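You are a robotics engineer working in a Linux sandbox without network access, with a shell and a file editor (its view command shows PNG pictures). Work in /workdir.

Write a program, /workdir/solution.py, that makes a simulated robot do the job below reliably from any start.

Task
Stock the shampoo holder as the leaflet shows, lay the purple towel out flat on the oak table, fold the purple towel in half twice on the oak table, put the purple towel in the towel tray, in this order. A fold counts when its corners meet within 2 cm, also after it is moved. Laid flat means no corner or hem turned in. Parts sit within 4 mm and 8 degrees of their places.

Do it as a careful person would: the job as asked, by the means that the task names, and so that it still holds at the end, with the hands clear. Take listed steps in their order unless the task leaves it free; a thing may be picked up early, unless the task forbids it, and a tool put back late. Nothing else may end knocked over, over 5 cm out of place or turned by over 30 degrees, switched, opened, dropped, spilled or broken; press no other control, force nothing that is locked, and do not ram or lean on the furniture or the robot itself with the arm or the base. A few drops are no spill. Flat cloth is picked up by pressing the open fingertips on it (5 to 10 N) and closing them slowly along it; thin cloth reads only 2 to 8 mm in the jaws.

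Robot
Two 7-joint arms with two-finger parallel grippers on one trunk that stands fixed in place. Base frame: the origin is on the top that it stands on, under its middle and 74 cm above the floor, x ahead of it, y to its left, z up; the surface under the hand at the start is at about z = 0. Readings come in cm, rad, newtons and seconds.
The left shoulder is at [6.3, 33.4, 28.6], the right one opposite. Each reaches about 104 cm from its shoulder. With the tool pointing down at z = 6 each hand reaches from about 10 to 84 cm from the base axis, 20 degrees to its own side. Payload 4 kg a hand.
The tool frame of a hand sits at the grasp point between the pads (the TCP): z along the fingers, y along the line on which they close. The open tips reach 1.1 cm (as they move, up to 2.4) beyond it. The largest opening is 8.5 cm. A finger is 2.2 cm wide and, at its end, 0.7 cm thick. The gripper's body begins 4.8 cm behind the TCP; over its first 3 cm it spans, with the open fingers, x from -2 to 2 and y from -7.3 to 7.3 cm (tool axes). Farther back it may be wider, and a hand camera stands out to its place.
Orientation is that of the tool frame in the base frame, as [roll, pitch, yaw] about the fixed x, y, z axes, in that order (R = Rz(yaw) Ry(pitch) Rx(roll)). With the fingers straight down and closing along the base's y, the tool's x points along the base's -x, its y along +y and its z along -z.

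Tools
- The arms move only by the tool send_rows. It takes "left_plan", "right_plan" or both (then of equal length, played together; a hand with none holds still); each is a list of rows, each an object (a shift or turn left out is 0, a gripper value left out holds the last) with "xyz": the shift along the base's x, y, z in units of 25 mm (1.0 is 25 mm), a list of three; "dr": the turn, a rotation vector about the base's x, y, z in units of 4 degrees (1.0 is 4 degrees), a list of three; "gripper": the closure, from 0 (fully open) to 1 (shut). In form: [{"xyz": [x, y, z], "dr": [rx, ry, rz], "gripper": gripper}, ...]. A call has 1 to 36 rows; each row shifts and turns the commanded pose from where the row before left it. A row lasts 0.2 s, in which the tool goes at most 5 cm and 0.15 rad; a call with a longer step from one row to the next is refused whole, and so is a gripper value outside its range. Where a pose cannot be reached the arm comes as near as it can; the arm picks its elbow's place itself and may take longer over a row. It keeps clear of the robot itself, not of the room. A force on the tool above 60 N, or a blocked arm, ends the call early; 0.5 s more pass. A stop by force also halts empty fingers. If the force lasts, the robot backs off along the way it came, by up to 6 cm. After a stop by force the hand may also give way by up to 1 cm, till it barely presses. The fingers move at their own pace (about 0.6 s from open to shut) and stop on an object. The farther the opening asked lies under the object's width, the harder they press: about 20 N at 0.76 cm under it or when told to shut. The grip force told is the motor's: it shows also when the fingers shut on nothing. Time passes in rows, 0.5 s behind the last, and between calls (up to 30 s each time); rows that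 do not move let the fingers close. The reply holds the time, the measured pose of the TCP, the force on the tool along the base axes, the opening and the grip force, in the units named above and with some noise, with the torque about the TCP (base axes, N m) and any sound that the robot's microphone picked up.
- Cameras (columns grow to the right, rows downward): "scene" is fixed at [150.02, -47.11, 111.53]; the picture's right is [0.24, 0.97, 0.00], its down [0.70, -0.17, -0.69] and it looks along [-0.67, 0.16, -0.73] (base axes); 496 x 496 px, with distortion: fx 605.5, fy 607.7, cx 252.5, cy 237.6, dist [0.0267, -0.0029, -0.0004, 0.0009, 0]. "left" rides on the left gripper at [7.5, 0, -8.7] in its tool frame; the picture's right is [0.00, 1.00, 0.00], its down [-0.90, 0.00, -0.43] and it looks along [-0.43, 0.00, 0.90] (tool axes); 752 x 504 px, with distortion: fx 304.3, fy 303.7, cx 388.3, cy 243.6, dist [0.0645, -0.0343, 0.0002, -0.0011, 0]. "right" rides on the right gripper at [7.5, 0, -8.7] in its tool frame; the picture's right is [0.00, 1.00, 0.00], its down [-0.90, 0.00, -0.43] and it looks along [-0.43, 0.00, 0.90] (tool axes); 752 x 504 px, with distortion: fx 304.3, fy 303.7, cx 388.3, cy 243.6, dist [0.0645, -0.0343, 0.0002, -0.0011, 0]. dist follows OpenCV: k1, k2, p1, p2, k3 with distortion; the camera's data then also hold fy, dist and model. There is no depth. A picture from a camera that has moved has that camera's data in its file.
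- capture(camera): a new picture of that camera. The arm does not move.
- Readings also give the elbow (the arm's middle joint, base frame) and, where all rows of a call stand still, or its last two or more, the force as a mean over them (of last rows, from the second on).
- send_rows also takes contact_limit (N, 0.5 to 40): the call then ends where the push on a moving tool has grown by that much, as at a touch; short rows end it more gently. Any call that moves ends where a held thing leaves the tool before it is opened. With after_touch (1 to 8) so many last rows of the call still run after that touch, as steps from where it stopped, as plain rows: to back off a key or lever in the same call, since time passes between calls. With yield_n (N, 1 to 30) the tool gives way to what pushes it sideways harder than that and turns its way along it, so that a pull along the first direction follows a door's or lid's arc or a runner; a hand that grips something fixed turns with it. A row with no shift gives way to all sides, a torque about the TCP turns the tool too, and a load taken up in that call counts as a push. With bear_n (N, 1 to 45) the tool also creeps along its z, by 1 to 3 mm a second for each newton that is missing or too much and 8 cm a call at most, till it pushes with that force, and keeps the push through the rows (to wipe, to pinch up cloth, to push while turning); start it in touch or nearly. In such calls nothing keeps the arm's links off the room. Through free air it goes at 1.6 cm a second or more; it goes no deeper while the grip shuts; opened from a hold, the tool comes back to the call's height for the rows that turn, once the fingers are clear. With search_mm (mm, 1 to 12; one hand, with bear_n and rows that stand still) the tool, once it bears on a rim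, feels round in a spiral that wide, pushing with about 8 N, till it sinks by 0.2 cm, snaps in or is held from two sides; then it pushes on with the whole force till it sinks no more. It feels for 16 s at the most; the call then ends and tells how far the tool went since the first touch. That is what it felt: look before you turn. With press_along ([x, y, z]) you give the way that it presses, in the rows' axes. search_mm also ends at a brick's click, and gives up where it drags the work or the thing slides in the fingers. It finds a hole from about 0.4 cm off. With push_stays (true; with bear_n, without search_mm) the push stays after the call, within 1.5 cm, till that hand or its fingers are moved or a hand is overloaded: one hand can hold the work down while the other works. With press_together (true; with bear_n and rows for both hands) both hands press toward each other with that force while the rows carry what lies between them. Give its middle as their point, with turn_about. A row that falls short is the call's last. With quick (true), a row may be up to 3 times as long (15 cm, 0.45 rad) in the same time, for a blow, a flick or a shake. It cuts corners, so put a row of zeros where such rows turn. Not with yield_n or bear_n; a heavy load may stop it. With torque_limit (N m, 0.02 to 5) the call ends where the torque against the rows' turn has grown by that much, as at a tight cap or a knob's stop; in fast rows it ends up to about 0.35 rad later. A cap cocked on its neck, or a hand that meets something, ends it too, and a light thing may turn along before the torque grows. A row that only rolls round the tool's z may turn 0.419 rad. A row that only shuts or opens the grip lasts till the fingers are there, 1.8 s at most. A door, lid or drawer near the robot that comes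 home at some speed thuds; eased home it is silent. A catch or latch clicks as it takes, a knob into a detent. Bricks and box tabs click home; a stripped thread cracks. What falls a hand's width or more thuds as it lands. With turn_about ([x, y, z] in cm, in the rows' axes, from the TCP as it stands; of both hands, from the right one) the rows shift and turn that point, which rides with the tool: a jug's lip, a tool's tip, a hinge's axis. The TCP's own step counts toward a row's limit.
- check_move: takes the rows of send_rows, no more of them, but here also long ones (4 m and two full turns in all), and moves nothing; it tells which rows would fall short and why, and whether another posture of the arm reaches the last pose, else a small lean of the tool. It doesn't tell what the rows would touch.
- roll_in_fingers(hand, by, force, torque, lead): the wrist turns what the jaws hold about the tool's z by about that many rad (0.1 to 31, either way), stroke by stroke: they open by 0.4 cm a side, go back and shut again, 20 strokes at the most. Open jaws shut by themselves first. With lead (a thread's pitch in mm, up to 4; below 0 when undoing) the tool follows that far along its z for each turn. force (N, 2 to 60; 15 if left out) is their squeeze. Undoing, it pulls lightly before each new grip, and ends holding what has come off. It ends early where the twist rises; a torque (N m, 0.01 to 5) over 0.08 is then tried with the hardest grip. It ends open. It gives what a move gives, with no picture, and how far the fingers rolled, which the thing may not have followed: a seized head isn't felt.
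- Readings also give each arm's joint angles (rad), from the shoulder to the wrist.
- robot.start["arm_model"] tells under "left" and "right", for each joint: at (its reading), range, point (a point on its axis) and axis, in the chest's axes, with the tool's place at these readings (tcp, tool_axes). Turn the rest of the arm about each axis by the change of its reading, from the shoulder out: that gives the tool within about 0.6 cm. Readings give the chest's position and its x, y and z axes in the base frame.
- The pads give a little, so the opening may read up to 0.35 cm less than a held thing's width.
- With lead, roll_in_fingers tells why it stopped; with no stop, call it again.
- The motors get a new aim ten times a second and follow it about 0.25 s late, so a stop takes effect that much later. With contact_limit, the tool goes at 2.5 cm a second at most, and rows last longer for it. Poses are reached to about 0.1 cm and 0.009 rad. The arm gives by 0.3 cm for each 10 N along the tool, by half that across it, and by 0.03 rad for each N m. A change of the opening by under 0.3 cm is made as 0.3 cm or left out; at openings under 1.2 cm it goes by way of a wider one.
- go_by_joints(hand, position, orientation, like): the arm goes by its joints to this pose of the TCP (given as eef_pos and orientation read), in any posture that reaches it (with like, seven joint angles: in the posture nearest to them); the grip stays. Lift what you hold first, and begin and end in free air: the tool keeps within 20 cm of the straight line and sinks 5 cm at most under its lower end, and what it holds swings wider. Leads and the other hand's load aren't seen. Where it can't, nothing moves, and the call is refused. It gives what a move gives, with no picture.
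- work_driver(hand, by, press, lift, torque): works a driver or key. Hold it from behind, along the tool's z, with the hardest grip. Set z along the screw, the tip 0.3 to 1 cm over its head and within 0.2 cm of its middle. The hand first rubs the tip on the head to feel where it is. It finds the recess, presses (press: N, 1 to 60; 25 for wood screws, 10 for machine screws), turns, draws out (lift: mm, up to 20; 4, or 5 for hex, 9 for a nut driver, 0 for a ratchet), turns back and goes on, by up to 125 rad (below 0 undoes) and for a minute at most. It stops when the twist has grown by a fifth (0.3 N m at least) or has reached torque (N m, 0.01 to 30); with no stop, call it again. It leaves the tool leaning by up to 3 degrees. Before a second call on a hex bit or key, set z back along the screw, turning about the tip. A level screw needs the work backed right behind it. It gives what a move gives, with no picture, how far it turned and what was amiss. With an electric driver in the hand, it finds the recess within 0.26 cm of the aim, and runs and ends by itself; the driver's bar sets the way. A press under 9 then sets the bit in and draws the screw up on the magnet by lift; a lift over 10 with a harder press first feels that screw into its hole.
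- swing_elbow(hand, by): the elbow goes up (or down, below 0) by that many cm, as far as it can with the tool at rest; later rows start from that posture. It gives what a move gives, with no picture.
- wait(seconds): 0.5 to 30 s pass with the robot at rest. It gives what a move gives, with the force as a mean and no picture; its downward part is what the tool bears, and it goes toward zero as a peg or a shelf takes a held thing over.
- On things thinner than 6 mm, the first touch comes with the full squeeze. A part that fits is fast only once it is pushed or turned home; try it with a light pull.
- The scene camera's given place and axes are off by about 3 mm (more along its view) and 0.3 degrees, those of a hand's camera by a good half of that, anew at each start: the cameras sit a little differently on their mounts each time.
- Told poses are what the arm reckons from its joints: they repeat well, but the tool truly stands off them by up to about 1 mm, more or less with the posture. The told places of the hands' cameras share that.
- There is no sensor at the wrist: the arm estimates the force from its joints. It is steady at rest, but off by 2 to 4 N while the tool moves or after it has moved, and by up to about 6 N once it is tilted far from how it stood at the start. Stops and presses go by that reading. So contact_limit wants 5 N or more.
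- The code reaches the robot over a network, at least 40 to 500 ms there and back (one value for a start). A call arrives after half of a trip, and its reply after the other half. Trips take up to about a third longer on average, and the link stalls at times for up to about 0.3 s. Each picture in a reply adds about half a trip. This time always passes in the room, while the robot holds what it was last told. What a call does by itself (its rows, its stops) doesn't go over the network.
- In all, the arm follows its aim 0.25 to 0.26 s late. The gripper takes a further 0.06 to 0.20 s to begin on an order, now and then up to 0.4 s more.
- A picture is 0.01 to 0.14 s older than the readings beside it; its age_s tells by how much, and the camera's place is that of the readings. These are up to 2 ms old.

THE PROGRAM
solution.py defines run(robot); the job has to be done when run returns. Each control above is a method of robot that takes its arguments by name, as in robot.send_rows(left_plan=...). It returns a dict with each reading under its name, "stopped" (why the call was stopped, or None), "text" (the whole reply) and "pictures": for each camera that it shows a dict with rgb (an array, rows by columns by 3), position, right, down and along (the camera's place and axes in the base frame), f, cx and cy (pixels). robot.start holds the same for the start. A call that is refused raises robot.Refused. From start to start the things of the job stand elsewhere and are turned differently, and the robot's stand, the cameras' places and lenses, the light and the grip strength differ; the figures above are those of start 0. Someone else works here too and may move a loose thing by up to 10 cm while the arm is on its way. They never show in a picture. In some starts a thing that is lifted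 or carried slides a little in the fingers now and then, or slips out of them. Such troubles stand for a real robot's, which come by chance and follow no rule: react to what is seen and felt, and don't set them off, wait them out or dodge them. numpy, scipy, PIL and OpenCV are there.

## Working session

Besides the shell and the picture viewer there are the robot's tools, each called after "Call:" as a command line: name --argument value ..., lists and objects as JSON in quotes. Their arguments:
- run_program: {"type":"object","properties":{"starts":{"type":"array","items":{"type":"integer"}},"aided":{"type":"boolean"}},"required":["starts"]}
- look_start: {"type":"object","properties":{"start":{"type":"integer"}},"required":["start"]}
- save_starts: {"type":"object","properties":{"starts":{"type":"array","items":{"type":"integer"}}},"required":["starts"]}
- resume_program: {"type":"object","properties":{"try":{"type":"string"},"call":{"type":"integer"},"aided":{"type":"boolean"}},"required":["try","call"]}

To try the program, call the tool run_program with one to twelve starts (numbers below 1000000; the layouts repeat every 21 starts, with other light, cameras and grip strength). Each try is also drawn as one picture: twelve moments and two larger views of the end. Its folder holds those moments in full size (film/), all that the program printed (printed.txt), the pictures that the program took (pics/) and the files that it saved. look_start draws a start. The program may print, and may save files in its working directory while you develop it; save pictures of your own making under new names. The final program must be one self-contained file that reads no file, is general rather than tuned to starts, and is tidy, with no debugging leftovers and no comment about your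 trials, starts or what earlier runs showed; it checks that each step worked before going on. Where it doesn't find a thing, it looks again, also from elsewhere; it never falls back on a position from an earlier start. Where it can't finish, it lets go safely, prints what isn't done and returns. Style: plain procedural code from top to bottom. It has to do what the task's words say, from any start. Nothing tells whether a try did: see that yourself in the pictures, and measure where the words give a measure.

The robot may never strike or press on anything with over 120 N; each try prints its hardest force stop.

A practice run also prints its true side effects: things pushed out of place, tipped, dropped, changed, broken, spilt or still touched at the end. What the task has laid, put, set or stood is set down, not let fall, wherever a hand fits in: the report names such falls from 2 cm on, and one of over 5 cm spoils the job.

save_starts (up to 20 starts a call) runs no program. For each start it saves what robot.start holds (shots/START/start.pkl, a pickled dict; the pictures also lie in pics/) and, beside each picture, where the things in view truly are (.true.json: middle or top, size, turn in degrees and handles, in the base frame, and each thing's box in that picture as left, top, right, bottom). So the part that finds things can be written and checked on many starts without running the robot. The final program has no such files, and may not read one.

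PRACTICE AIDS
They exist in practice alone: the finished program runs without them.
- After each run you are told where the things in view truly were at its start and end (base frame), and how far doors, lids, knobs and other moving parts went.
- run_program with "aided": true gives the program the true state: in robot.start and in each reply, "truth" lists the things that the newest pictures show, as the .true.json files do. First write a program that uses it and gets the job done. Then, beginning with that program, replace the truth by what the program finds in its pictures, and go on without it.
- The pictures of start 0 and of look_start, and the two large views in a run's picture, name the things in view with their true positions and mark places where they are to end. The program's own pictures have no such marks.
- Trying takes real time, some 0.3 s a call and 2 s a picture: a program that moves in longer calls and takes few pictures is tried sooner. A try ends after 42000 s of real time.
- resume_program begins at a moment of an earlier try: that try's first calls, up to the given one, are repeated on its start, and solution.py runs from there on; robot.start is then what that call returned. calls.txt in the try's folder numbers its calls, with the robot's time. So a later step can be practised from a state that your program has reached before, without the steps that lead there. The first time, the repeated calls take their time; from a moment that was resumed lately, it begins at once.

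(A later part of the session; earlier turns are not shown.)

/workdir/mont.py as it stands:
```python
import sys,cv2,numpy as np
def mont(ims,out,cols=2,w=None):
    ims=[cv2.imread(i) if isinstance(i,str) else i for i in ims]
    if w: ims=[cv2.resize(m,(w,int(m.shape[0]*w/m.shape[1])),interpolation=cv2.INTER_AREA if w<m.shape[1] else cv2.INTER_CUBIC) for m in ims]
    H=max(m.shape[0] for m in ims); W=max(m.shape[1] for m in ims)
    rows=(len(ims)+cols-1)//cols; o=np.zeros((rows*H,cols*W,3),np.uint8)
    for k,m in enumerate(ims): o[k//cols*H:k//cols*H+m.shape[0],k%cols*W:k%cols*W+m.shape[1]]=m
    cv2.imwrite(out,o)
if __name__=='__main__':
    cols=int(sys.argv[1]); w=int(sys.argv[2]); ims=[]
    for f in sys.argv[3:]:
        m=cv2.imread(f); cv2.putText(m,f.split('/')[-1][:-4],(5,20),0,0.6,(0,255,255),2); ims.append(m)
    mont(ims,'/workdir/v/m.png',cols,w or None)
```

```bash
cd /workdir; cat src/d_towel.py
```

```text
# ---------------------------------------------------------------- seeing the towel

TOWEL = np.array([43.5, 26.0])
STEP = 0.2


def footprint(views, around, height):
    """The outline of the largest purple patch, anticlockwise in even steps, and its points at which no view sees on."""
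    fine = 0.15
    cells = around[:2] + np.stack(np.meshgrid(*[np.arange(-48, 48, fine)] * 2), -1)
    purple, known = np.zeros((2, *cells.shape[:2]))
    for view in views[::-1]:
        values, seen = sample(view, 'purple', at_height(cells, height))
        purple, known = np.where(seen > 0, values, purple), np.maximum(known, seen)
    mask = cv2.morphologyEx((purple > 0.5).astype(np.uint8), cv2.MORPH_OPEN, np.ones((3, 3)))
    mask = cv2.morphologyEx(mask, cv2.MORPH_CLOSE, cv2.getStructuringElement(cv2.MORPH_ELLIPSE, (9, 9)))
    contours = cv2.findContours(mask, cv2.RETR_EXTERNAL, cv2.CHAIN_APPROX_NONE)[0]
    if max(map(cv2.contourArea, contours), default=0) * fine ** 2 < 15:
        return None, None
    columns, rows = max(contours, key=cv2.contourArea)[::-1, 0].T
    hidden = ndimage.minimum_filter(known, 7, mode='constant')[rows, columns] == 0
    points = ndimage.gaussian_filter1d(cells[rows, columns], 1.5, axis=0, mode='wrap')
    points = np.vstack([points, points[:1]])
    run = np.r_[0, np.cumsum(length(np.diff(points, axis=0)))]
    outline = np.stack([np.interp(np.arange(0, run[-1], STEP), run, axis) for axis in points.T], -1)
    return outline, cells[rows, columns][hidden]


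def box_of(outline):
    """The place, with x along the long side, and the size of the smallest rectangle round an outline."""
    centre, size, angle = cv2.minAreaRect(outline.astype(np.float32))
    return np.r_[centre, np.radians(angle) + (size[0] < size[1]) * np.pi / 2], np.sort(size)[::-1]


def area(outline):
    return cv2.contourArea(outline.astype(np.float32))


def note_towel(place, size):
    world['towel'] = np.array(place, float)
    blocks['towel'] = [(*place, *np.maximum(size / 2 - 2, 0), 2.0, 3.0)]


def spot_towel(views):
    """Notes roughly where the towel lies, from views of the whole table."""
    patches, count = ndimage.label((from_above(views, 'purple', 1.5)[0] > 0.7) & (within(world['table'], TABLE) > 0))
    if count == 0:
        raise Trouble('the towel was not found')
    note_towel(*box_of(GRID[patches == 1 + np.argmax(np.bincount(patches.ravel())[1:])]))


def observe_towel(height=0.4):
    """Looks at the towel from above till its whole outline is seen, and returns that."""
    views, target = [], world['towel']
    for _ in range(7):
        views.append(without(look_over(target, world['towel'][2] + np.pi / 2), ['leaflet'] + list(PARTS)))
        outline, hidden = footprint(views, world['towel'], height)
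        if outline is None:
            spot_towel(tour(0.15))
            views, target = [], world['towel']
        elif len(hidden) > 3 and len(views) < 4:
            target = hidden[random.integers(len(hidden))]
        else:
            note_towel(*box_of(outline))
            log('towel', r1(world['towel'], 2), r1(box_of(outline)[1], 2), 'area', r1(area(outline) / TOWEL.prod(), 3), len(views), tt())
            return outline
    raise Trouble('the towel was not found')


def find_tips(outline):
    """The outline's convex tips, each as (likeness to a true corner, index, point, directions of its two edges)."""
    index, legs = np.arange(len(outline)), []
    for steps in (np.arange(3, 21), -np.arange(3, 21)):
        points = outline[(index[:, None] + steps) % len(outline)]
        middle = points.mean(1)
        along = unit(points[:, 9:].mean(1) - points[:, :9].mean(1))
        legs.append((middle, along, ((points - middle[:, None]) * normal(along)[:, None]).sum(-1).std(1)))
    (first, ahead, rough), (second, behind, uneven) = legs
    angles = bearing(behind) - bearing(ahead)
    angles %= 2 * np.pi
    crossing = first + ahead * (((second - first) * normal(behind)).sum(-1) / np.minimum(-np.sin(angles), -0.2))[:, None]
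    blunt = length(crossing - outline)
    flaws = ((angles - np.pi / 2) / 0.35) ** 2 + (rough ** 2 + uneven ** 2) / 0.15 ** 2 + (blunt / 0.7) ** 2
    flaws[angles > 2.6] = np.inf
    best = index[(flaws == ndimage.minimum_filter1d(flaws, 31, mode='wrap')) & np.isfinite(flaws)]
    return [(1 / (1 + flaws[i] / 2), i, crossing[i] if blunt[i] < 0.8 else outline[i], (ahead[i], behind[i])) for i in best]


def flat_corners(outline):
    """The four corners, anticlockwise and beginning with a long edge, if the towel lies flat; else None."""
    tips = sorted(find_tips(outline), key=lambda tip: -tip[0])[:4]
    if len(tips) < 4 or tips[-1][0] < 0.5 or area(outline) < 0.96 * TOWEL.prod():
        return None
    corners = np.array([tip[2] for tip in sorted(tips, key=lambda tip: tip[1])])
    corners = np.roll(corners, int(length(corners[1] - corners[0]) < length(corners[2] - corners[1])), 0)
    sides = length(np.roll(corners, -1, 0) - corners).reshape(2, 2)
    skew = length(corners[2] - corners[0]) - length(corners[3] - corners[1])
    log('flat?', r1(sides, 2), r1(skew, 2), r1([tip[0] for tip in tips], 2))
    return corners if (abs(sides - TOWEL) < (1.5, 1.0)).all() and abs(skew) < 2.0 else None


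def rim_point(outline, origin, way):
    """Where a line from inside leaves the outline."""
    offsets = outline - origin
    near = (abs(offsets @ normal(way)) < 1.0) & (offsets @ way > 0)
    return origin + way * (np.median(offsets[near] @ way) if near.any() else 0.0)


# ---------------------------------------------------------------- handling cloth

# Ways to take an edge: the opening, the finger that stays (1 inner, -1 outer) and how far inside the edge it stands,
# the height that the lower finger aims for, how much higher the inner finger is, the most roll spent on that, the
# closing per row, the least reading of a good grip, the roll at letting go, and the height of the edge.
NIP = dict(width=4.0, stays=1, pin=3.5, depth=-0.1, step=0.19, roll=0.08, pace=1.0, least=0.1, ending=0.0, top=0.4)
WIDE_NIP = dict(width=6.0, stays=1, pin=5.2, depth=-0.2, step=0.7, roll=0.3, pace=0.6, least=0.6, ending=-0.6, top=0.4)
RIDGE = dict(width=8.0, stays=-1, pin=1.3, depth=1.1, step=0.0, roll=0.0, pace=0.5, least=1.5, ending=0.0, top=1.6)
TUG = dict(width=5.5, stays=1, pin=4.8, depth=-0.15, step=1.3, roll=0.3, pace=0.6, least=0.7, ending=0.3, top=1.5)
INSET = 1.8
LEANS = np.array([(tilt, roll) for tilt in np.arange(-5, 6) * 0.2 for roll in np.arange(-4, 5) * 0.2])
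LEANED = np.array([tool(0.0, *lean) for lean in LEANS])


def at_tip(tips, rotations, width=0.8):
    """Where the TCP is when the lowest part of the fingertips is at these points."""
    across = rotations[..., 0]
    rise = at_height(across * np.clip(across[..., 2:] / 0.4, -1, 1), abs(across[..., 2]))
    return tips + 1.1 * rise + (width / 2 + 0.7) * abs(rotations[..., 2:, 1]) * UP - fingertip(width) * rotations[..., 2]


def room(hand, path, width):
    return np.minimum(slack(hand, *path), clearance(hand, path, width, ignore=['towel'], alone=True))


def tightness(gap):
    """What it costs to have little room; it rises steeply where there is none."""
    return 0.5 * np.maximum(3 - gap, 0) + 10 * np.maximum(0.5 - gap, 0)


def held_point(edge, inward, style):
    """Where the shut fingertips are after taking an edge."""
    in_tray = within(world['tray'], TRAY, edge) > 0
    return at_height(edge + (style['pin'] - 0.3 * style['stays']) * inward, 0.4 + 0.5 * in_tray)


def lean_along(hand, grip, tips, headings):
    """Poses that take the fingertips from a grip through points, leaning as little as reach and room allow; their cost."""
    edge, inward, heading, style = grip
    rotations = turned(np.r_[heading, headings][:, None] * UP)[:, None] @ LEANED
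    tips = np.vstack([held_point(edge, inward, style), tips])
    positions = at_tip(tips[:, None], rotations)
    costs = tightness(room(hand, (positions, rotations), 4.0)) + length(LEANS)
    opened = at_tip(tips[0] - at_height(inward, 0.0) * style['stays'] * (style['width'] / 2 - 0.3), rotations[0], style['width'])
    side = np.sign(inward @ normal(direction(heading)))
    costs[0] += tightness(room(hand, (opened, rotations[0]), style['width'])) + 8 * LEANS[:, 0] ** 2
    costs[0] += 1000 * (abs(LEANS[:, 1] - side * style['roll']) > 0.11)
    costs[-1] += 4 * LEANS[:, 0] ** 2 + 30 * (LEANS[:, 1] - side * style['ending']) ** 2
    changes = length(LEANS[:, None] - LEANS)
    _, wrists, _, _, twists = posture(hand, positions, rotations)
    spins, turns = bearing(wrists - SHOULDER[hand]) + twists, abs(wrap(np.diff(np.r_[heading, headings])))
    total, origins = costs[0], []
    for k, distance in enumerate(length(np.diff(tips, axis=0))):
        long_way_round = (abs(spins[k + 1] - spins[k, :, None]) > np.pi) & (turns[k] < 1.5)
        options = total[:, None] + 30 * changes ** 2 / (distance + 1) + 50 * long_way_round
        origins.append(options.argmin(0))
        total = options.min(0) + costs[k + 1]
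    chosen = [total.argmin()]
    for origin in origins[::-1]:
        chosen.insert(0, origin[chosen[0]])
    return [(positions[k, s], rotations[k, s]) for k, s in enumerate(chosen)], total.min()


def plan_hands(options):
    """The cheapest of the options for each hand, as (cost, grips, routes); the cost is infinite if it does not work.

    An option is (grip, fingertip points, headings, own cost), and a grip is (edge point, inward way, heading, style)."""
    choices = [[(hand, grip, *lean_along(hand, grip, tips, headings), extra) for grip, tips, headings, extra in own]
               for hand, own in options.items()]
    combinations = sorted(itertools.product(*choices), key=lambda picks: sum(pick[3] + pick[4] for pick in picks))
    for picks in combinations[:4]:
        routes = {hand: poses for hand, _, poses, _, _ in picks}
        paths = through(routes, 2.5)
        gaps = [room(hand, paths[hand], 1.0).min() for hand in paths]
        gaps += [room(hand, routes[hand][0], grip[3]['width']) for hand, grip, *_ in picks]
        if len(paths) == 2:
            gaps.append(arms_apart(*[spheres(hand, *paths[hand], 3.0) for hand in paths]).min() - 3)
        if min(gaps) > -0.3:
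            return sum(pick[3] + pick[4] for pick in picks), {pick[0]: pick[1] for pick in picks}, routes
    return np.inf, None, None


def cheapest(plans):
    return min(plans, key=lambda plan: plan[0], default=(np.inf, None, None))


def pinch(hand, grip, rotation):
    """Takes an edge: one fingertip presses on the cloth and stays, the other slides in along the table."""
    edge, inward, heading, style = grip
    width = style['width']
    floor = held_point(edge, inward, style)[2] - 0.4
    upright_jaws = tool(heading, np.arctan2(-rotation[2, 0], -rotation[2, 2]))

    def fingers(gap, height):
        roll, gap = min(style['step'] / (gap + 0.7), style['roll']), max(gap, 0.6)
        rotation = turned(-roll * at_height(normal(inward), 0.0)) @ upright_jaws
        middle = edge + inward * (style['pin'] - style['stays'] * gap / 2 * np.cos(roll))
        return at_tip(at_height(middle, floor + height), rotation, gap), rotation

    travel(hand, fingers(width, 7.0), width)
    steps = np.arange(-2.0, 2.0, 0.05)
    purple, seen = sample(look(hand), 'purple', at_height(edge + steps[:, None] * inward, floor + style['top']))
    shift = steps[np.argmax(np.cumsum((0.5 - purple) * seen))]
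    log('pinch', hand, r1(edge), r1(inward, 2), 'tilt', r1(np.arcsin(rotation[2, 0]), 2), 'shift', r1(shift, 2), r1(seen.mean(), 2))
    if seen.all():
        if abs(shift) > 1.8:
            raise Trouble('the towel is not where it was')
        edge = edge + shift * inward
    depth = style['depth']
    move({hand: [fingers(width, 5.0)]})
    if not move({hand: [fingers(width, depth + 1.4)]}, 0.5, contact_limit=12):
        depth += max(pose(hand)[0][2] - fingers(width, depth)[0][2] - 0.3, 0)
    gaps = np.r_[[width] * 4, np.linspace(width, 0, int(width / style['pace']) + 2)[1:], 0, 0, 0]
    heights = depth + np.r_[0.7, 0.3, np.zeros(len(gaps) - 3), 0.8]
    done = play({hand: [np.array(part) for part in zip(*map(fingers, gaps, heights))]}, gaps)
    log('   shut', done, r1(depth, 2), opening(hand), r1(force(hand)))
    if not done or opening(hand) < style['least']:
        raise Trouble('the towel is not in the fingers')


def take_towel(grips, routes):
    if grips is None:
        raise Trouble('the towel cannot be reached where it lies')
    for hand in HANDS:
        if hand not in grips or contorted(hand):
            park(hand)
    for hand in sorted(grips, key=lambda hand: length(pose(hand)[0][:2] - world['towel'][:2])):
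        pinch(hand, grips[hand], routes[hand][0][1])


def carry_towel(routes, step=2.0):
    if not move(routes, step) or min(opening(hand) for hand in routes) < 0.1:
        raise Trouble('the towel slipped')


def release_towel(hands, width):
    log('   laid', [opening(hand) for hand in hands], tt())
    paths = {}
    for hand in hands:
        position, rotation = pose(hand)
        rise = (width - 1) / 2 * abs(rotation[2, 1]) * UP
        away = unit(UP - rotation[:, 2])
        steps = np.array([0.4 * rise, 0.8 * rise, rise, rise] + [rise + gone * away for gone in (1.5, 4, 7, 10)])
        paths[hand] = position + steps, np.repeat(rotation[None], len(steps), 0)
    play(paths, np.r_[0.4 * width, 0.7 * width, [width] * 6])


def set_towel_down():
    """After a mishap: lowers whatever the hands may still hold till it touches, and lets go."""
    hands = [hand for hand in HANDS if opening(hand) < 2.2]
    holding = [hand for hand in hands if opening(hand) > 0.1]
    for hand in hands:
        if hand not in holding:
            set_opening([hand], 3.0)
    for hand in holding:
        position, rotation = pose(hand)
        spots = position[:2] + np.linspace(0, 1, 6)[:, None] * (world['spread'][:2] - position[:2])
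        lows = [leaned(hand, at_height(spot, 7.0), tool(heading_of(rotation))) for spot in spots]
        low = max(lows, key=lambda low: min(room(hand, low, 5.0), clearance(hand, low, 5.0, ignore=['towel']), 3.0))
        if position[2] > 8:
            travel(hand, low, ignore=['towel'], step=2.0)
        world['towel'][:2] = pose(hand)[0][:2]
        release_towel([hand], 5.0)


# ---------------------------------------------------------------- laying the towel out

def hands_for(first, second):
    """Which hand takes which of two points, so that the arms do not cross."""
    middle = (first + second) / 2
    return HANDS if (first - second) @ normal(unit(middle)) > 0 else HANDS[::-1]


def choose_spread():
    """A place for the flat towel that is clear of everything, with both long edges within reach of both hands."""
    rim = polygon_outline(at_height(rectangle(TOWEL), 0.0), 3.0)(None)[0]
    rim = np.vstack([rim, at_height(rectangle(TOWEL), 0.0), 0.5 * rim])
    boxes = stand_boxes() + [box for name in blocks if name != 'towel' for box in blocks[name]]
    tilts = np.arange(-4, 5) * 0.2
    jaws = np.array([tool(flip, tilt) for flip in (0, np.pi) for tilt in tilts])

    def cost(place):
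        points = placed(place, rim)
        margin = min(box_distance(points, boxes).min(), within(world['table'], TABLE, points).min() + 1)
        if margin < 0:
            return 1000 - margin
        corners = placed(place, rectangle(TOWEL - (2 * INSET, 4.0)))
        rotations = turned(place[2] * UP) @ jaws
        edges = []
        for ends in (corners[:2], corners[2:]):
            total, arms = 0.0, []
            for hand, end in zip(hands_for(*ends), ends):
                positions = at_tip(at_height(end, 0.4), rotations)
                costs = tightness(room(hand, (positions, rotations), 5.0) - 1) + 8 * np.tile(tilts, 2) ** 2
                total += costs.min()
                arms.append(spheres(hand, positions[costs.argmin()], rotations[costs.argmin()], 5.0))
            edges.append(total + tightness(arms_apart(*arms) - 6))
        return 2 * tightness(margin - 1.5) + min(edges) + 0.5 * max(edges)

    table = world['table']
    places = [np.r_[placed(table, random.uniform(-0.5, 0.5, 2) * (np.array(TABLE) - TOWEL[1])), random.uniform(0, np.pi)]
              for _ in range(1500)]
    ranked = sorted((cost(place), *place) for place in places)
    for scatter in (4.0, 2.5, 1.5, 1.0):
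        places = np.repeat(np.array(ranked[:12])[:, 1:], 10, 0) + random.normal(0, scatter, (120, 3)) * (1, 1, 0.04)
        ranked = sorted(ranked[:12] + [(cost(place), *place) for place in places])
    log('spread', r1(ranked[0], 2))
    world['spread'] = np.array(ranked[0][1:])


def corner_grips(tip, toward, style):
    """The two ways round in which a hand can take a corner by the edge that runs most nearly toward a point."""
    _, _, point, legs = tip
    along, beside = sorted(legs, key=lambda leg: -leg @ (toward - point))
    inward = normal(along) * np.sign(normal(along) @ beside)
    sharp = max(along @ beside, 0) / max(inward @ beside, 0.5)
    edge = point + along * (INSET + sharp * style['pin'] / 2)
    return [(edge, inward, bearing(along) + flip, style) for flip in (0, np.pi)]


def plan_lay(first, second, way):
    """Takes two corners and lays the towel down on its place, moving one way across it."""
    centre, pair = world['spread'][:2], np.array([first[2], second[2]])
    across = way * normal(direction(world['spread'][2]))
    ends = placed(world['spread'], [(TOWEL[0] / 2 - INSET, 0), (INSET - TOWEL[0] / 2, 0)])
    hands = hands_for(*pair)
    ends = ends if hands_for(*ends) == hands else ends[::-1]
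    span = min(length(pair[0] - pair[1]) - 2 * INSET, TOWEL[0] - 2 * INSET - 3)
    swing = wrap(bearing(ends[0] - ends[1]) - bearing(pair[0] - pair[1]))
    options = {}
    for hand, tip, partner, end, side in zip(hands, (first, second), pair[::-1], ends, (1, -1)):
        options[hand] = []
        for grip in corner_grips(tip, partner, NIP):
            heading = grip[2] + swing
            heading += wrap(2 * (world['spread'][2] - heading)) / 2
            start, line = centre - 15.5 * across, bearing(pair[0] - pair[1])
            tips = [at_height(held_point(*grip[:2], NIP), 8.0)]
            tips += [at_height(pair.mean(0) + share * (start - pair.mean(0)) + side * span / 2 * direction(line + share * swing), z)
                     for share, z in ((0.15, 24), (0.6, 29), (1.0, 29))]
            tips += [at_height(end + shift * across, z) for shift, z in ((-15.5, 29), (-12.3, 22.3), (-2.3, 12.6), (7.2, 3.6), (10.4, 0.9))]
            headings = grip[2] + (heading - grip[2]) * np.r_[0, 0.15, 0.6, np.ones(6)]
            options[hand].append((grip, tips, headings, 0.0))
    return plan_hands(options)


def lay_by_two(grips, routes):
    """Hangs the towel by two corners, pulls the edge between them taut and lays it down."""
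    take_towel(grips, routes)
    carry_towel({hand: poses[1:5] for hand, poses in routes.items()}, 2.5)
    outward = {hand: unit(at_height(routes[hand][5][0] - routes[other(hand)][5][0], 0.0)) for hand in HANDS}
    log('   hang', [r1(force(hand)) for hand in HANDS], tt())
    free = move({hand: [(routes[hand][5][0] + 0.8 * outward[hand], routes[hand][5][1])] for hand in HANDS}, 0.3, contact_limit=6)
    log('   taut', free, r1(length(pose('left')[0] - pose('right')[0])), [r1(force(hand)) for hand in HANDS], tt())
    lack = {hand: ((routes[hand][5][0] - pose(hand)[0]) @ outward[hand] + 0.4) * outward[hand] for hand in HANDS}
    carry_towel({hand: [(position - lack[hand], rotation) for position, rotation in routes[hand][5:]] for hand in HANDS})
    state['lays'].append(np.array([pose(hand)[0][:2] for hand in HANDS]))
    release_towel(HANDS, 5.5)
    note_towel(world['spread'], TOWEL)


def plan_drag(tip, outline, hand, way):
    """Lifts the towel by one tip till it hangs free, and trails it out along its place."""
    along, middle = way * direction(world['spread'][2]), outline.mean(0)
    tips = [at_height(tip[2], 9.0), at_height((tip[2] + middle) / 2, 28.0), at_height(middle, 49.0)]
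    tips += [at_height(world['spread'][:2] + shift * along, z) for shift, z in ((-21, 49), (-14, 37), (11, 10), (22, 1.1))]
    options = []
    for grip in [grip for leg in tip[3] for grip in corner_grips(tip, tip[2] + leg, NIP)]:
        heading = grip[2] + bearing(along) - bearing(-tip[3][0] - tip[3][1])
        options.append((grip, tips, [grip[2]] * 3 + [heading] * 4, 0.0))
    return plan_hands({hand: options})


def lay_by_one(grips, routes):
    take_towel(grips, routes)
    carry_towel({hand: poses[1:] for hand, poses in routes.items()}, 2.5)
    release_towel(list(grips), 5.5)
    note_towel(world['spread'], TOWEL)
    state['lays'] = []


def pair_worth(first, second, outline):
    """How much it promises to hang the towel by two tips: most for the ends of a long edge, then for any far apart."""
    gap, steps = length(first[2] - second[2]), abs(first[1] - second[1])
    straight = min(steps, len(outline) - steps) * STEP < 1.08 * gap
    if not TOWEL[1] + 4 < gap < TOWEL[0] + 2:
        return 0.0
    corners = first[0] * second[0] * (1.3 if straight and gap > TOWEL[0] - 8 else 1.0)
    return corners + 0.15 * gap / TOWEL[0]


def open_further(outline):
    """One step toward a flat towel: by a long edge if one shows, else by the best tip.

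    The longer its area has stayed the same, the more the choice is left to chance."""
    tips = find_tips(outline)
    log('tips', [(r1(tip[0], 2), r1(tip[2])) for tip in tips])
    share = area(outline) / TOWEL.prod()
    state['shares'] = [before for before in state['shares'] if abs(before - share) < 0.07] + [share]
    doubt, pairs = min(0.1 * (len(state['shares']) - 1), 0.5), []
    for pair in itertools.combinations(tips, 2) if share > (0.4 if len(state['lays']) < 3 else 0.8) else ():
        again = share < 0.8 and any(all(length(held - tip[2]).min() < 7 for tip in pair) for held in state['lays'])
        pairs.append((pair_worth(*pair, outline) * random.lognormal(0, doubt) * (0.4 if again else 1.0), pair))
    pairs = sorted((pair for pair in pairs if pair[0] > 0.1), key=lambda pair: -pair[0])[:4]
    plan = cheapest((cost - 25 * worth, grips, routes) for worth, pair in pairs
                    for cost, grips, routes in (plan_lay(*pair, way) for way in (1, -1)))
    log('pairs', [(r1(worth, 2), r1(pair[0][2]), r1(pair[1][2])) for worth, pair in pairs], r1(plan[0]))
    if plan[1] and random.random() > doubt - 0.2:
        return lay_by_two(*plan[1:])
    tips = sorted(((tip[0] * random.lognormal(0, doubt), tip) for tip in tips), key=lambda tip: -tip[0])
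    for some in (tips[:2], tips[2:]):
        plan = cheapest((cost - 40 * worth, grips, routes) for worth, tip in some for hand in HANDS
                        for cost, grips, routes in (plan_drag(tip, outline, hand, way) for way in (1, -1)))
        log('drag', r1(plan[0]))
        if plan[1]:
            return lay_by_one(*plan[1:])
    raise Trouble('no part of the towel is within reach')
```

```bash
cd /workdir; cat dev.py seq.py f1all.py strokes.py mock.py | head -230; ls runs | tail -30
```

```text
import pickle,glob,sys,time
import os
_src=''.join(open('/workdir/src/'+f).read() for f in sorted(os.listdir('/workdir/src')) if f[0] in 'abcde' and f.endswith('.py'))
exec(_src)
from mont import mont
def log(*a): print(*a)
def r1(v,n=1): return np.round(np.array(v,float),n).tolist()
TN={'shampoo bottle':'small shampoo bottle','rinse bottle':'small rinse bottle','tonic bottle':'scalp tonic bottle','mask tub':'small mask tub','scalp brush':'scalp brush'}
def shot(run,n):
    d=pickle.load(open(glob.glob(f'/workdir/runs/{run}*/shot{n:03d}.pkl')[0],'rb'))
    d['rgb']=cv2.imdecode(d['png'],1); state.clear(); state.update(d['state']); state['reading']=d['reading']
    world.clear(); world.update(d['world']); blocks.clear(); blocks.update(d['blocks']); frames.clear(); frames.update(d.get('frames',{})); stocked.clear(); stocked.update(d.get('stocked',()))
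    v=digest(d['name'],d); v['raw']=d['rgb']; v['T']=d['truth']; return v
def show(v,pts=(),crop=None,scale=1,col=(0,0,255)):
    im=cv2.resize(v['raw'][...,::-1],None,fx=scale,fy=scale,interpolation=cv2.INTER_CUBIC)
    for p in project(v,np.array(pts)) if len(pts) else []: cv2.circle(im,tuple(np.round((p+0.5)*scale-0.5).astype(int).tolist()),1,col,-1)
    if crop is not None:
        c=project(v,np.array(crop[0],float))*scale; h=crop[1]*scale
        im=cv2.getRectSubPix(im,(2*h,2*h),(float(c[0]),float(c[1])))
    return im
exec('V = '+open('/workdir/src/z_dev.py').read().split('\nV = ')[1])
def tt(): return None
import re,glob,sys
for d in sorted(glob.glob(f'runs/{sys.argv[1]}*')):
    out=[]; 
    for l in open(d+'/log.txt'):
        m=re.match(r'\[(\d+)\]\s+(.*)',l)
        if not m: continue
        t,b=m.groups()
        if b.startswith('towel '): out.append('\n   '+t+' a'+re.search(r'area ([\d.]+)',b).group(1)[:4] if False else ' | '+t+' a'+re.search(r'area ([\d.]+)',b).group(1)[:4])
        elif b.startswith('STAGE') and b[6]!='0': out.append('S'+b[6])
        elif b.startswith('shut'): out.append('g'+b.split()[3])
        elif b.startswith('hang'): out.append('TWO')
        elif b.startswith('drag') and 'inf' not in b: out.append('one')
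        elif b.startswith('TROUBLE'): out.append('!'+b[8:40])
        elif b.startswith(('END','AGAIN','TIMEOUT')): out.append(b.split()[0])
    print(d[5:],' '.join(out),'\n')
import re,sys,glob,numpy as np
T=lambda l:np.array(eval(re.search(r'T (\[\[.*?\]\])',l)[1])); f=lambda x:' '.join(f'{a:5.1f}' for a in np.ravel(x)); R=[]
for d in sorted(sum((glob.glob(f'runs/{a}_*') for a in sys.argv[1:]),[])):
    try: L=open(d+'/log.txt').read().split('\n')
    except: continue
    for i,l in enumerate(L):
        if 'plan F1' not in l: continue
        seg=L[i:i+60]; j=next((k for k,x in enumerate(seg) if '] towel [' in x and ' T [[' in x),None)
        if j is None: continue
        seg=seg[:j+1]; pin=[x for x in seg if 'pinch' in x]; la=[x for x in seg if 'laid' in x and ' T [[' in x]
        if len(pin)!=2 or len(la)!=1 or any('TROUBLE' in x for x in seg): continue
        try: C0=T([x for x in L[:i] if '] towel [' in x][-1])
        except: continue
        C1=T(seg[-1]); CL=T(la[0])
        w=np.array(eval(re.findall(r'\[[-\d., ]+\]',pin[0])[2])); w/=np.linalg.norm(w); A=np.array([[w[1],-w[0]],w])
        for _ in range(2):
            P=C0[:,:2]@A.T; P-=P.mean(0); o=[int(np.argmax(P@s)) for s in ((1,1),(1,-1),(-1,-1),(-1,1))]
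            g=np.array([A@(C1[t,:2]-C1[b,:2]) for t,b in ((o[1],o[0]),(o[2],o[3]))])
            gl=np.array([A@(CL[t,:2]-C0[b,:2]) for t,b in ((o[1],o[0]),(o[2],o[3]))])
            if gl[:,0].sum()>=0: break
            A[0]*=-1
        bl=np.array([A@(CL[b,:2]-C0[b,:2]) for b in (o[0],o[3])]); b1=np.array([A@(C1[b,:2]-C0[b,:2]) for b in (o[0],o[3])])
        tp=np.array([A@(C1[t,:2]-CL[t,:2]) for t in (o[1],o[2])])
        sk=np.linalg.norm(C0[o[0],:2]-C0[o[2],:2])-np.linalg.norm(C0[o[1],:2]-C0[o[3],:2])
        R.append((d[5:8],d.split('start')[1],*g.ravel(),*gl.ravel(),*bl[:,1],*b1[:,1],*tp[:,1],sk,C0[o[0],2],C0[o[3],2],C0[o[1],2],C0[o[2],2],CL[o[1],2],CL[o[2],2]))
import pickle; pickle.dump(R,open('/tmp/f1.pkl','wb'))
for b in sorted({r[0] for r in R}):
    X=np.array([r[2:] for r in R if r[0]==b],float)
    print(b,len(X),'goal u,v far u,v',f(X[:,:4].mean(0)),'sd',f(X[:,:4].std(0)),'| laid',f(X[:,4:8].mean(0)),'| bottom at laid',f(X[:,8:10].mean(0)),'sd',f(X[:,8:10].std(0)))
print('goal u v, far u v | laid goal u v, far u v | bottom@laid g f | bottom after g f | top spring g f | diag skew | z0 bottom g f top g f | z laid')
for r in sorted((r for r in R if r[0]>='055'),key=lambda r:r[5]): print(r[0],r[1],f(r[2:6]),'|',f(r[6:10]),'|',f(r[10:12]),'|',f(r[12:14]),'|',f(r[14:16]),'|',f(r[16]),'|',f(r[17:21]),'|',f(r[21:]))
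import re,sys,glob,numpy as np
T=lambda l:np.array(eval(re.search(r'T (\[\[.*?\]\])',l)[1])); f=lambda x:' '.join(f'{a:5.1f}' for a in np.ravel(x))
for d in sorted(sum((glob.glob(f'runs/{a}_*') for a in sys.argv[1:]),[])):
    L=open(d+'/log.txt').read().split('\n')
    for i,l in enumerate(L):
        if 'STROKE' not in l or ' T [[' not in l: continue
        nx=next((x for x in L[i+1:i+12] if 'stroked' in x or 'TROUBLE' in x),'')
        if 'stroked' not in nx: print(d[5:],l[:60],nx[:60]); continue
        m=re.match(r'\[(\d+)\] STROKE (\[.*?\]) (\S+) (\w+) (\[.*?\]) (\S+) (\[\[.*?\]\])',l); W=np.array(eval(m[7])); A,B=T(l),T(nx)
        if np.ptp(A[:,:2],axis=0).max()>10: continue
        o=np.argsort(A[:,2]); A,B=A[o],B[o]; P=(A[:,:2]-A[0,:2])@W.T; D=(B-A)[:,:2]@W.T
        g=lambda X:np.linalg.norm(X[:,None,:2]-X[None,:,:2],axis=-1).max()
        print(d[5:],m[1],'tray ' if A[0,2]>0.6 else 'table','z',m[3],'shift',f(eval(m[2])),'| u',f(P[:,0]),'du',f(D[:,0]),'| v',f(P[:,1]),'dv',f(D[:,1]),f'| {g(A):.2f} -> {g(B):.2f}',m[5])
# offline smoke test of the towel pipeline with a kinematic mock robot
import sys,glob,pickle,os,time,traceback
os.makedirs('/tmp/mock',exist_ok=True)
src=''.join(open('/workdir/src/'+f).read() for f in sorted(os.listdir('/workdir/src')) if f.endswith('.py'))
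W=pickle.load(open('/workdir/worlds.pkl','rb'))
S=pickle.load(open(sorted(glob.glob('/workdir/runs/054_start13/shot*.pkl'))[0],'rb'))
os.chdir('/tmp/mock'); os.system('rm -f *'); exec(src)
def log(*a): builtins.print(f"[{R.r['clock']:.0f}]",*a)
class Mock:
    class Refused(Exception): pass
    def __init__(s,reading): s.r={k:v for k,v in reading.items() if k not in('pictures','truth')}; s.r['stopped']=None; s.r['text']=''; s.towel=None; s.thick=0.5
    def reply(s):
        for h in HANDS:
            P=np.array(s.r[h+'_eef_pos']); Rm=Rotation.from_euler('xyz',s.r[h+'_orientation']).as_matrix(); s.r[h+'_elbow']=posture(h,P,Rm)[0].tolist(); s.r[h+'_joint angles']=[0]*7
        return dict(s.r)
    def send_rows(s,**k):
        for h in HANDS:
            for row in k.get(h+'_plan',[]):
                assert length(np.array(row.get('xyz',[0,0,0])))<=2.0001 and length(np.array(row.get('dr',[0,0,0])))*np.radians(4)<=0.1501,row
                s.r[h+'_eef_pos']=(np.array(s.r[h+'_eef_pos'])+2.5*np.array(row.get('xyz',[0,0,0]))).tolist()
                s.r[h+'_orientation']=(Rotation.from_rotvec(np.array(row.get('dr',[0,0,0]))*4,degrees=True)*Rotation.from_euler('xyz',s.r[h+'_orientation'])).as_euler('xyz').tolist()
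                if 'gripper' in row: s.r[h+'_width']=max(8.5*(1-row['gripper']),1.8)
        s.r['clock']+=0.7+0.2*max(len(k.get(h+'_plan',[])) for h in HANDS)
        return s.reply()
    def check_move(s,**k): return {}
    def swing_elbow(s,**k): return s.reply()
    def go_by_joints(s,hand,position,orientation,like): s.r[hand+'_eef_pos']=position; s.r[hand+'_orientation']=orientation; return s.reply()
    def capture(s,camera):
        pic={k:S[k] for k in ('f','fy','cx','cy','dist')}
        P,Rm=pose(camera if camera in HANDS else 'left'); A=LENS@Rm.T; A=unit(A)
        pic.update(position=P+Rm@CAMERA,right=A[0],down=A[1],along=A[2]); v=dict(pic,axes=A)
        u,w=np.meshgrid(np.arange(752),np.arange(504)); xy=cv2.undistortPoints(np.stack([u,w],-1).reshape(-1,1,2).astype(float),np.array([[pic['f'],0,pic['cx']],[0,pic['fy'],pic['cy']],[0,0,1]]),np.array(pic['dist'],float)).reshape(504,752,2)
        rays=np.concatenate([xy,np.ones((504,752,1))],-1)@A; hit=lambda z: pic['position']+rays*((z-pic['position'][2])/np.minimum(rays[...,2:],-1e-3))
        im=np.zeros((504,752,3),np.uint8); im[:]=(190,150,100)
        im[within(world['tray'],TRAY,hit(2.2))>0]=(200,200,200)
        if not any(opening(h)<2 and pose(h)[0][2]>4 for h in HANDS): im[within(s.towel[0],s.towel[1],hit(s.thick))>0]=(110,70,150)
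        pic['rgb']=im; s.r['clock']+=0.3
        return {'pictures':{camera:pic},'text':''}
V['rounds']=14
for k in map(int,sys.argv[1:]):
    state.clear(); world.clear(); world.update(W[k]['world']); blocks.clear(); blocks.update(W[k]['blocks']); R=Mock(W[k]['reading']); state.update(robot=R,reading=R.reply(),setbacks=0)
    stocked.update(PARTS); note('holder',world['holder']); R.towel=(world['towel'].copy(),(20,15))
    def wrapf(name,after):
        f=globals().setdefault('_o'+name,globals()[name])
        def g(*a): r=f(*a); after(); return r
        globals()[name]=g
    def st(place,size,t): R.towel=(np.array(place),size); R.thick=t
    wrapf('lay_by_one',lambda: st(world['spread'],(40,17),0.4)); wrapf('lay_by_two',lambda: st(world['spread'],TOWEL,0.4))
    wrapf('fold_once',lambda: st(world['spread']+np.r_[6.5*state['ways'][1],0],(43.5,13),0.9))
    wrapf('fold_again',lambda: length(world['towel'][:2]-R.towel[0][:2])>5 and st(world['towel'],FOLDED,1.4)); wrapf('carry_to_tray',lambda: st(world['towel'],FOLDED,1.9)); wrapf('tug_into_tray',lambda: st(world['towel'],FOLDED,1.9))
    gaps=[1.9,1.0,2.4,1.2,1,1,1,1]; _f=globals().setdefault('_ofit',fit_slabs)
    def fit_slabs(p,n=4):
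        g=np.zeros((n+2,9)); 
        if os.environ.get('FIT'): _f(p)
        g[3,0]=-gaps.pop(0)/1.2; return g,50
    t0=time.time()
    try: put_towel_away(); draw_back(); log('OK',k,time.time()-t0)
    except Exception: log(traceback.format_exc())
055_start153
055_start154
055_start155
055_start156
055_start161
055_start163
056_start157
056_start158
056_start159
056_start160
056_start162
056_start164
056_start165
056_start166
056_start167
056_start175
056_start176
056_start182
057_start147
057_start148
057_start149
057_start150
057_start152
057_start153
057_start156
057_start162
057_start164
057_start166
057_start175
057_start182
```

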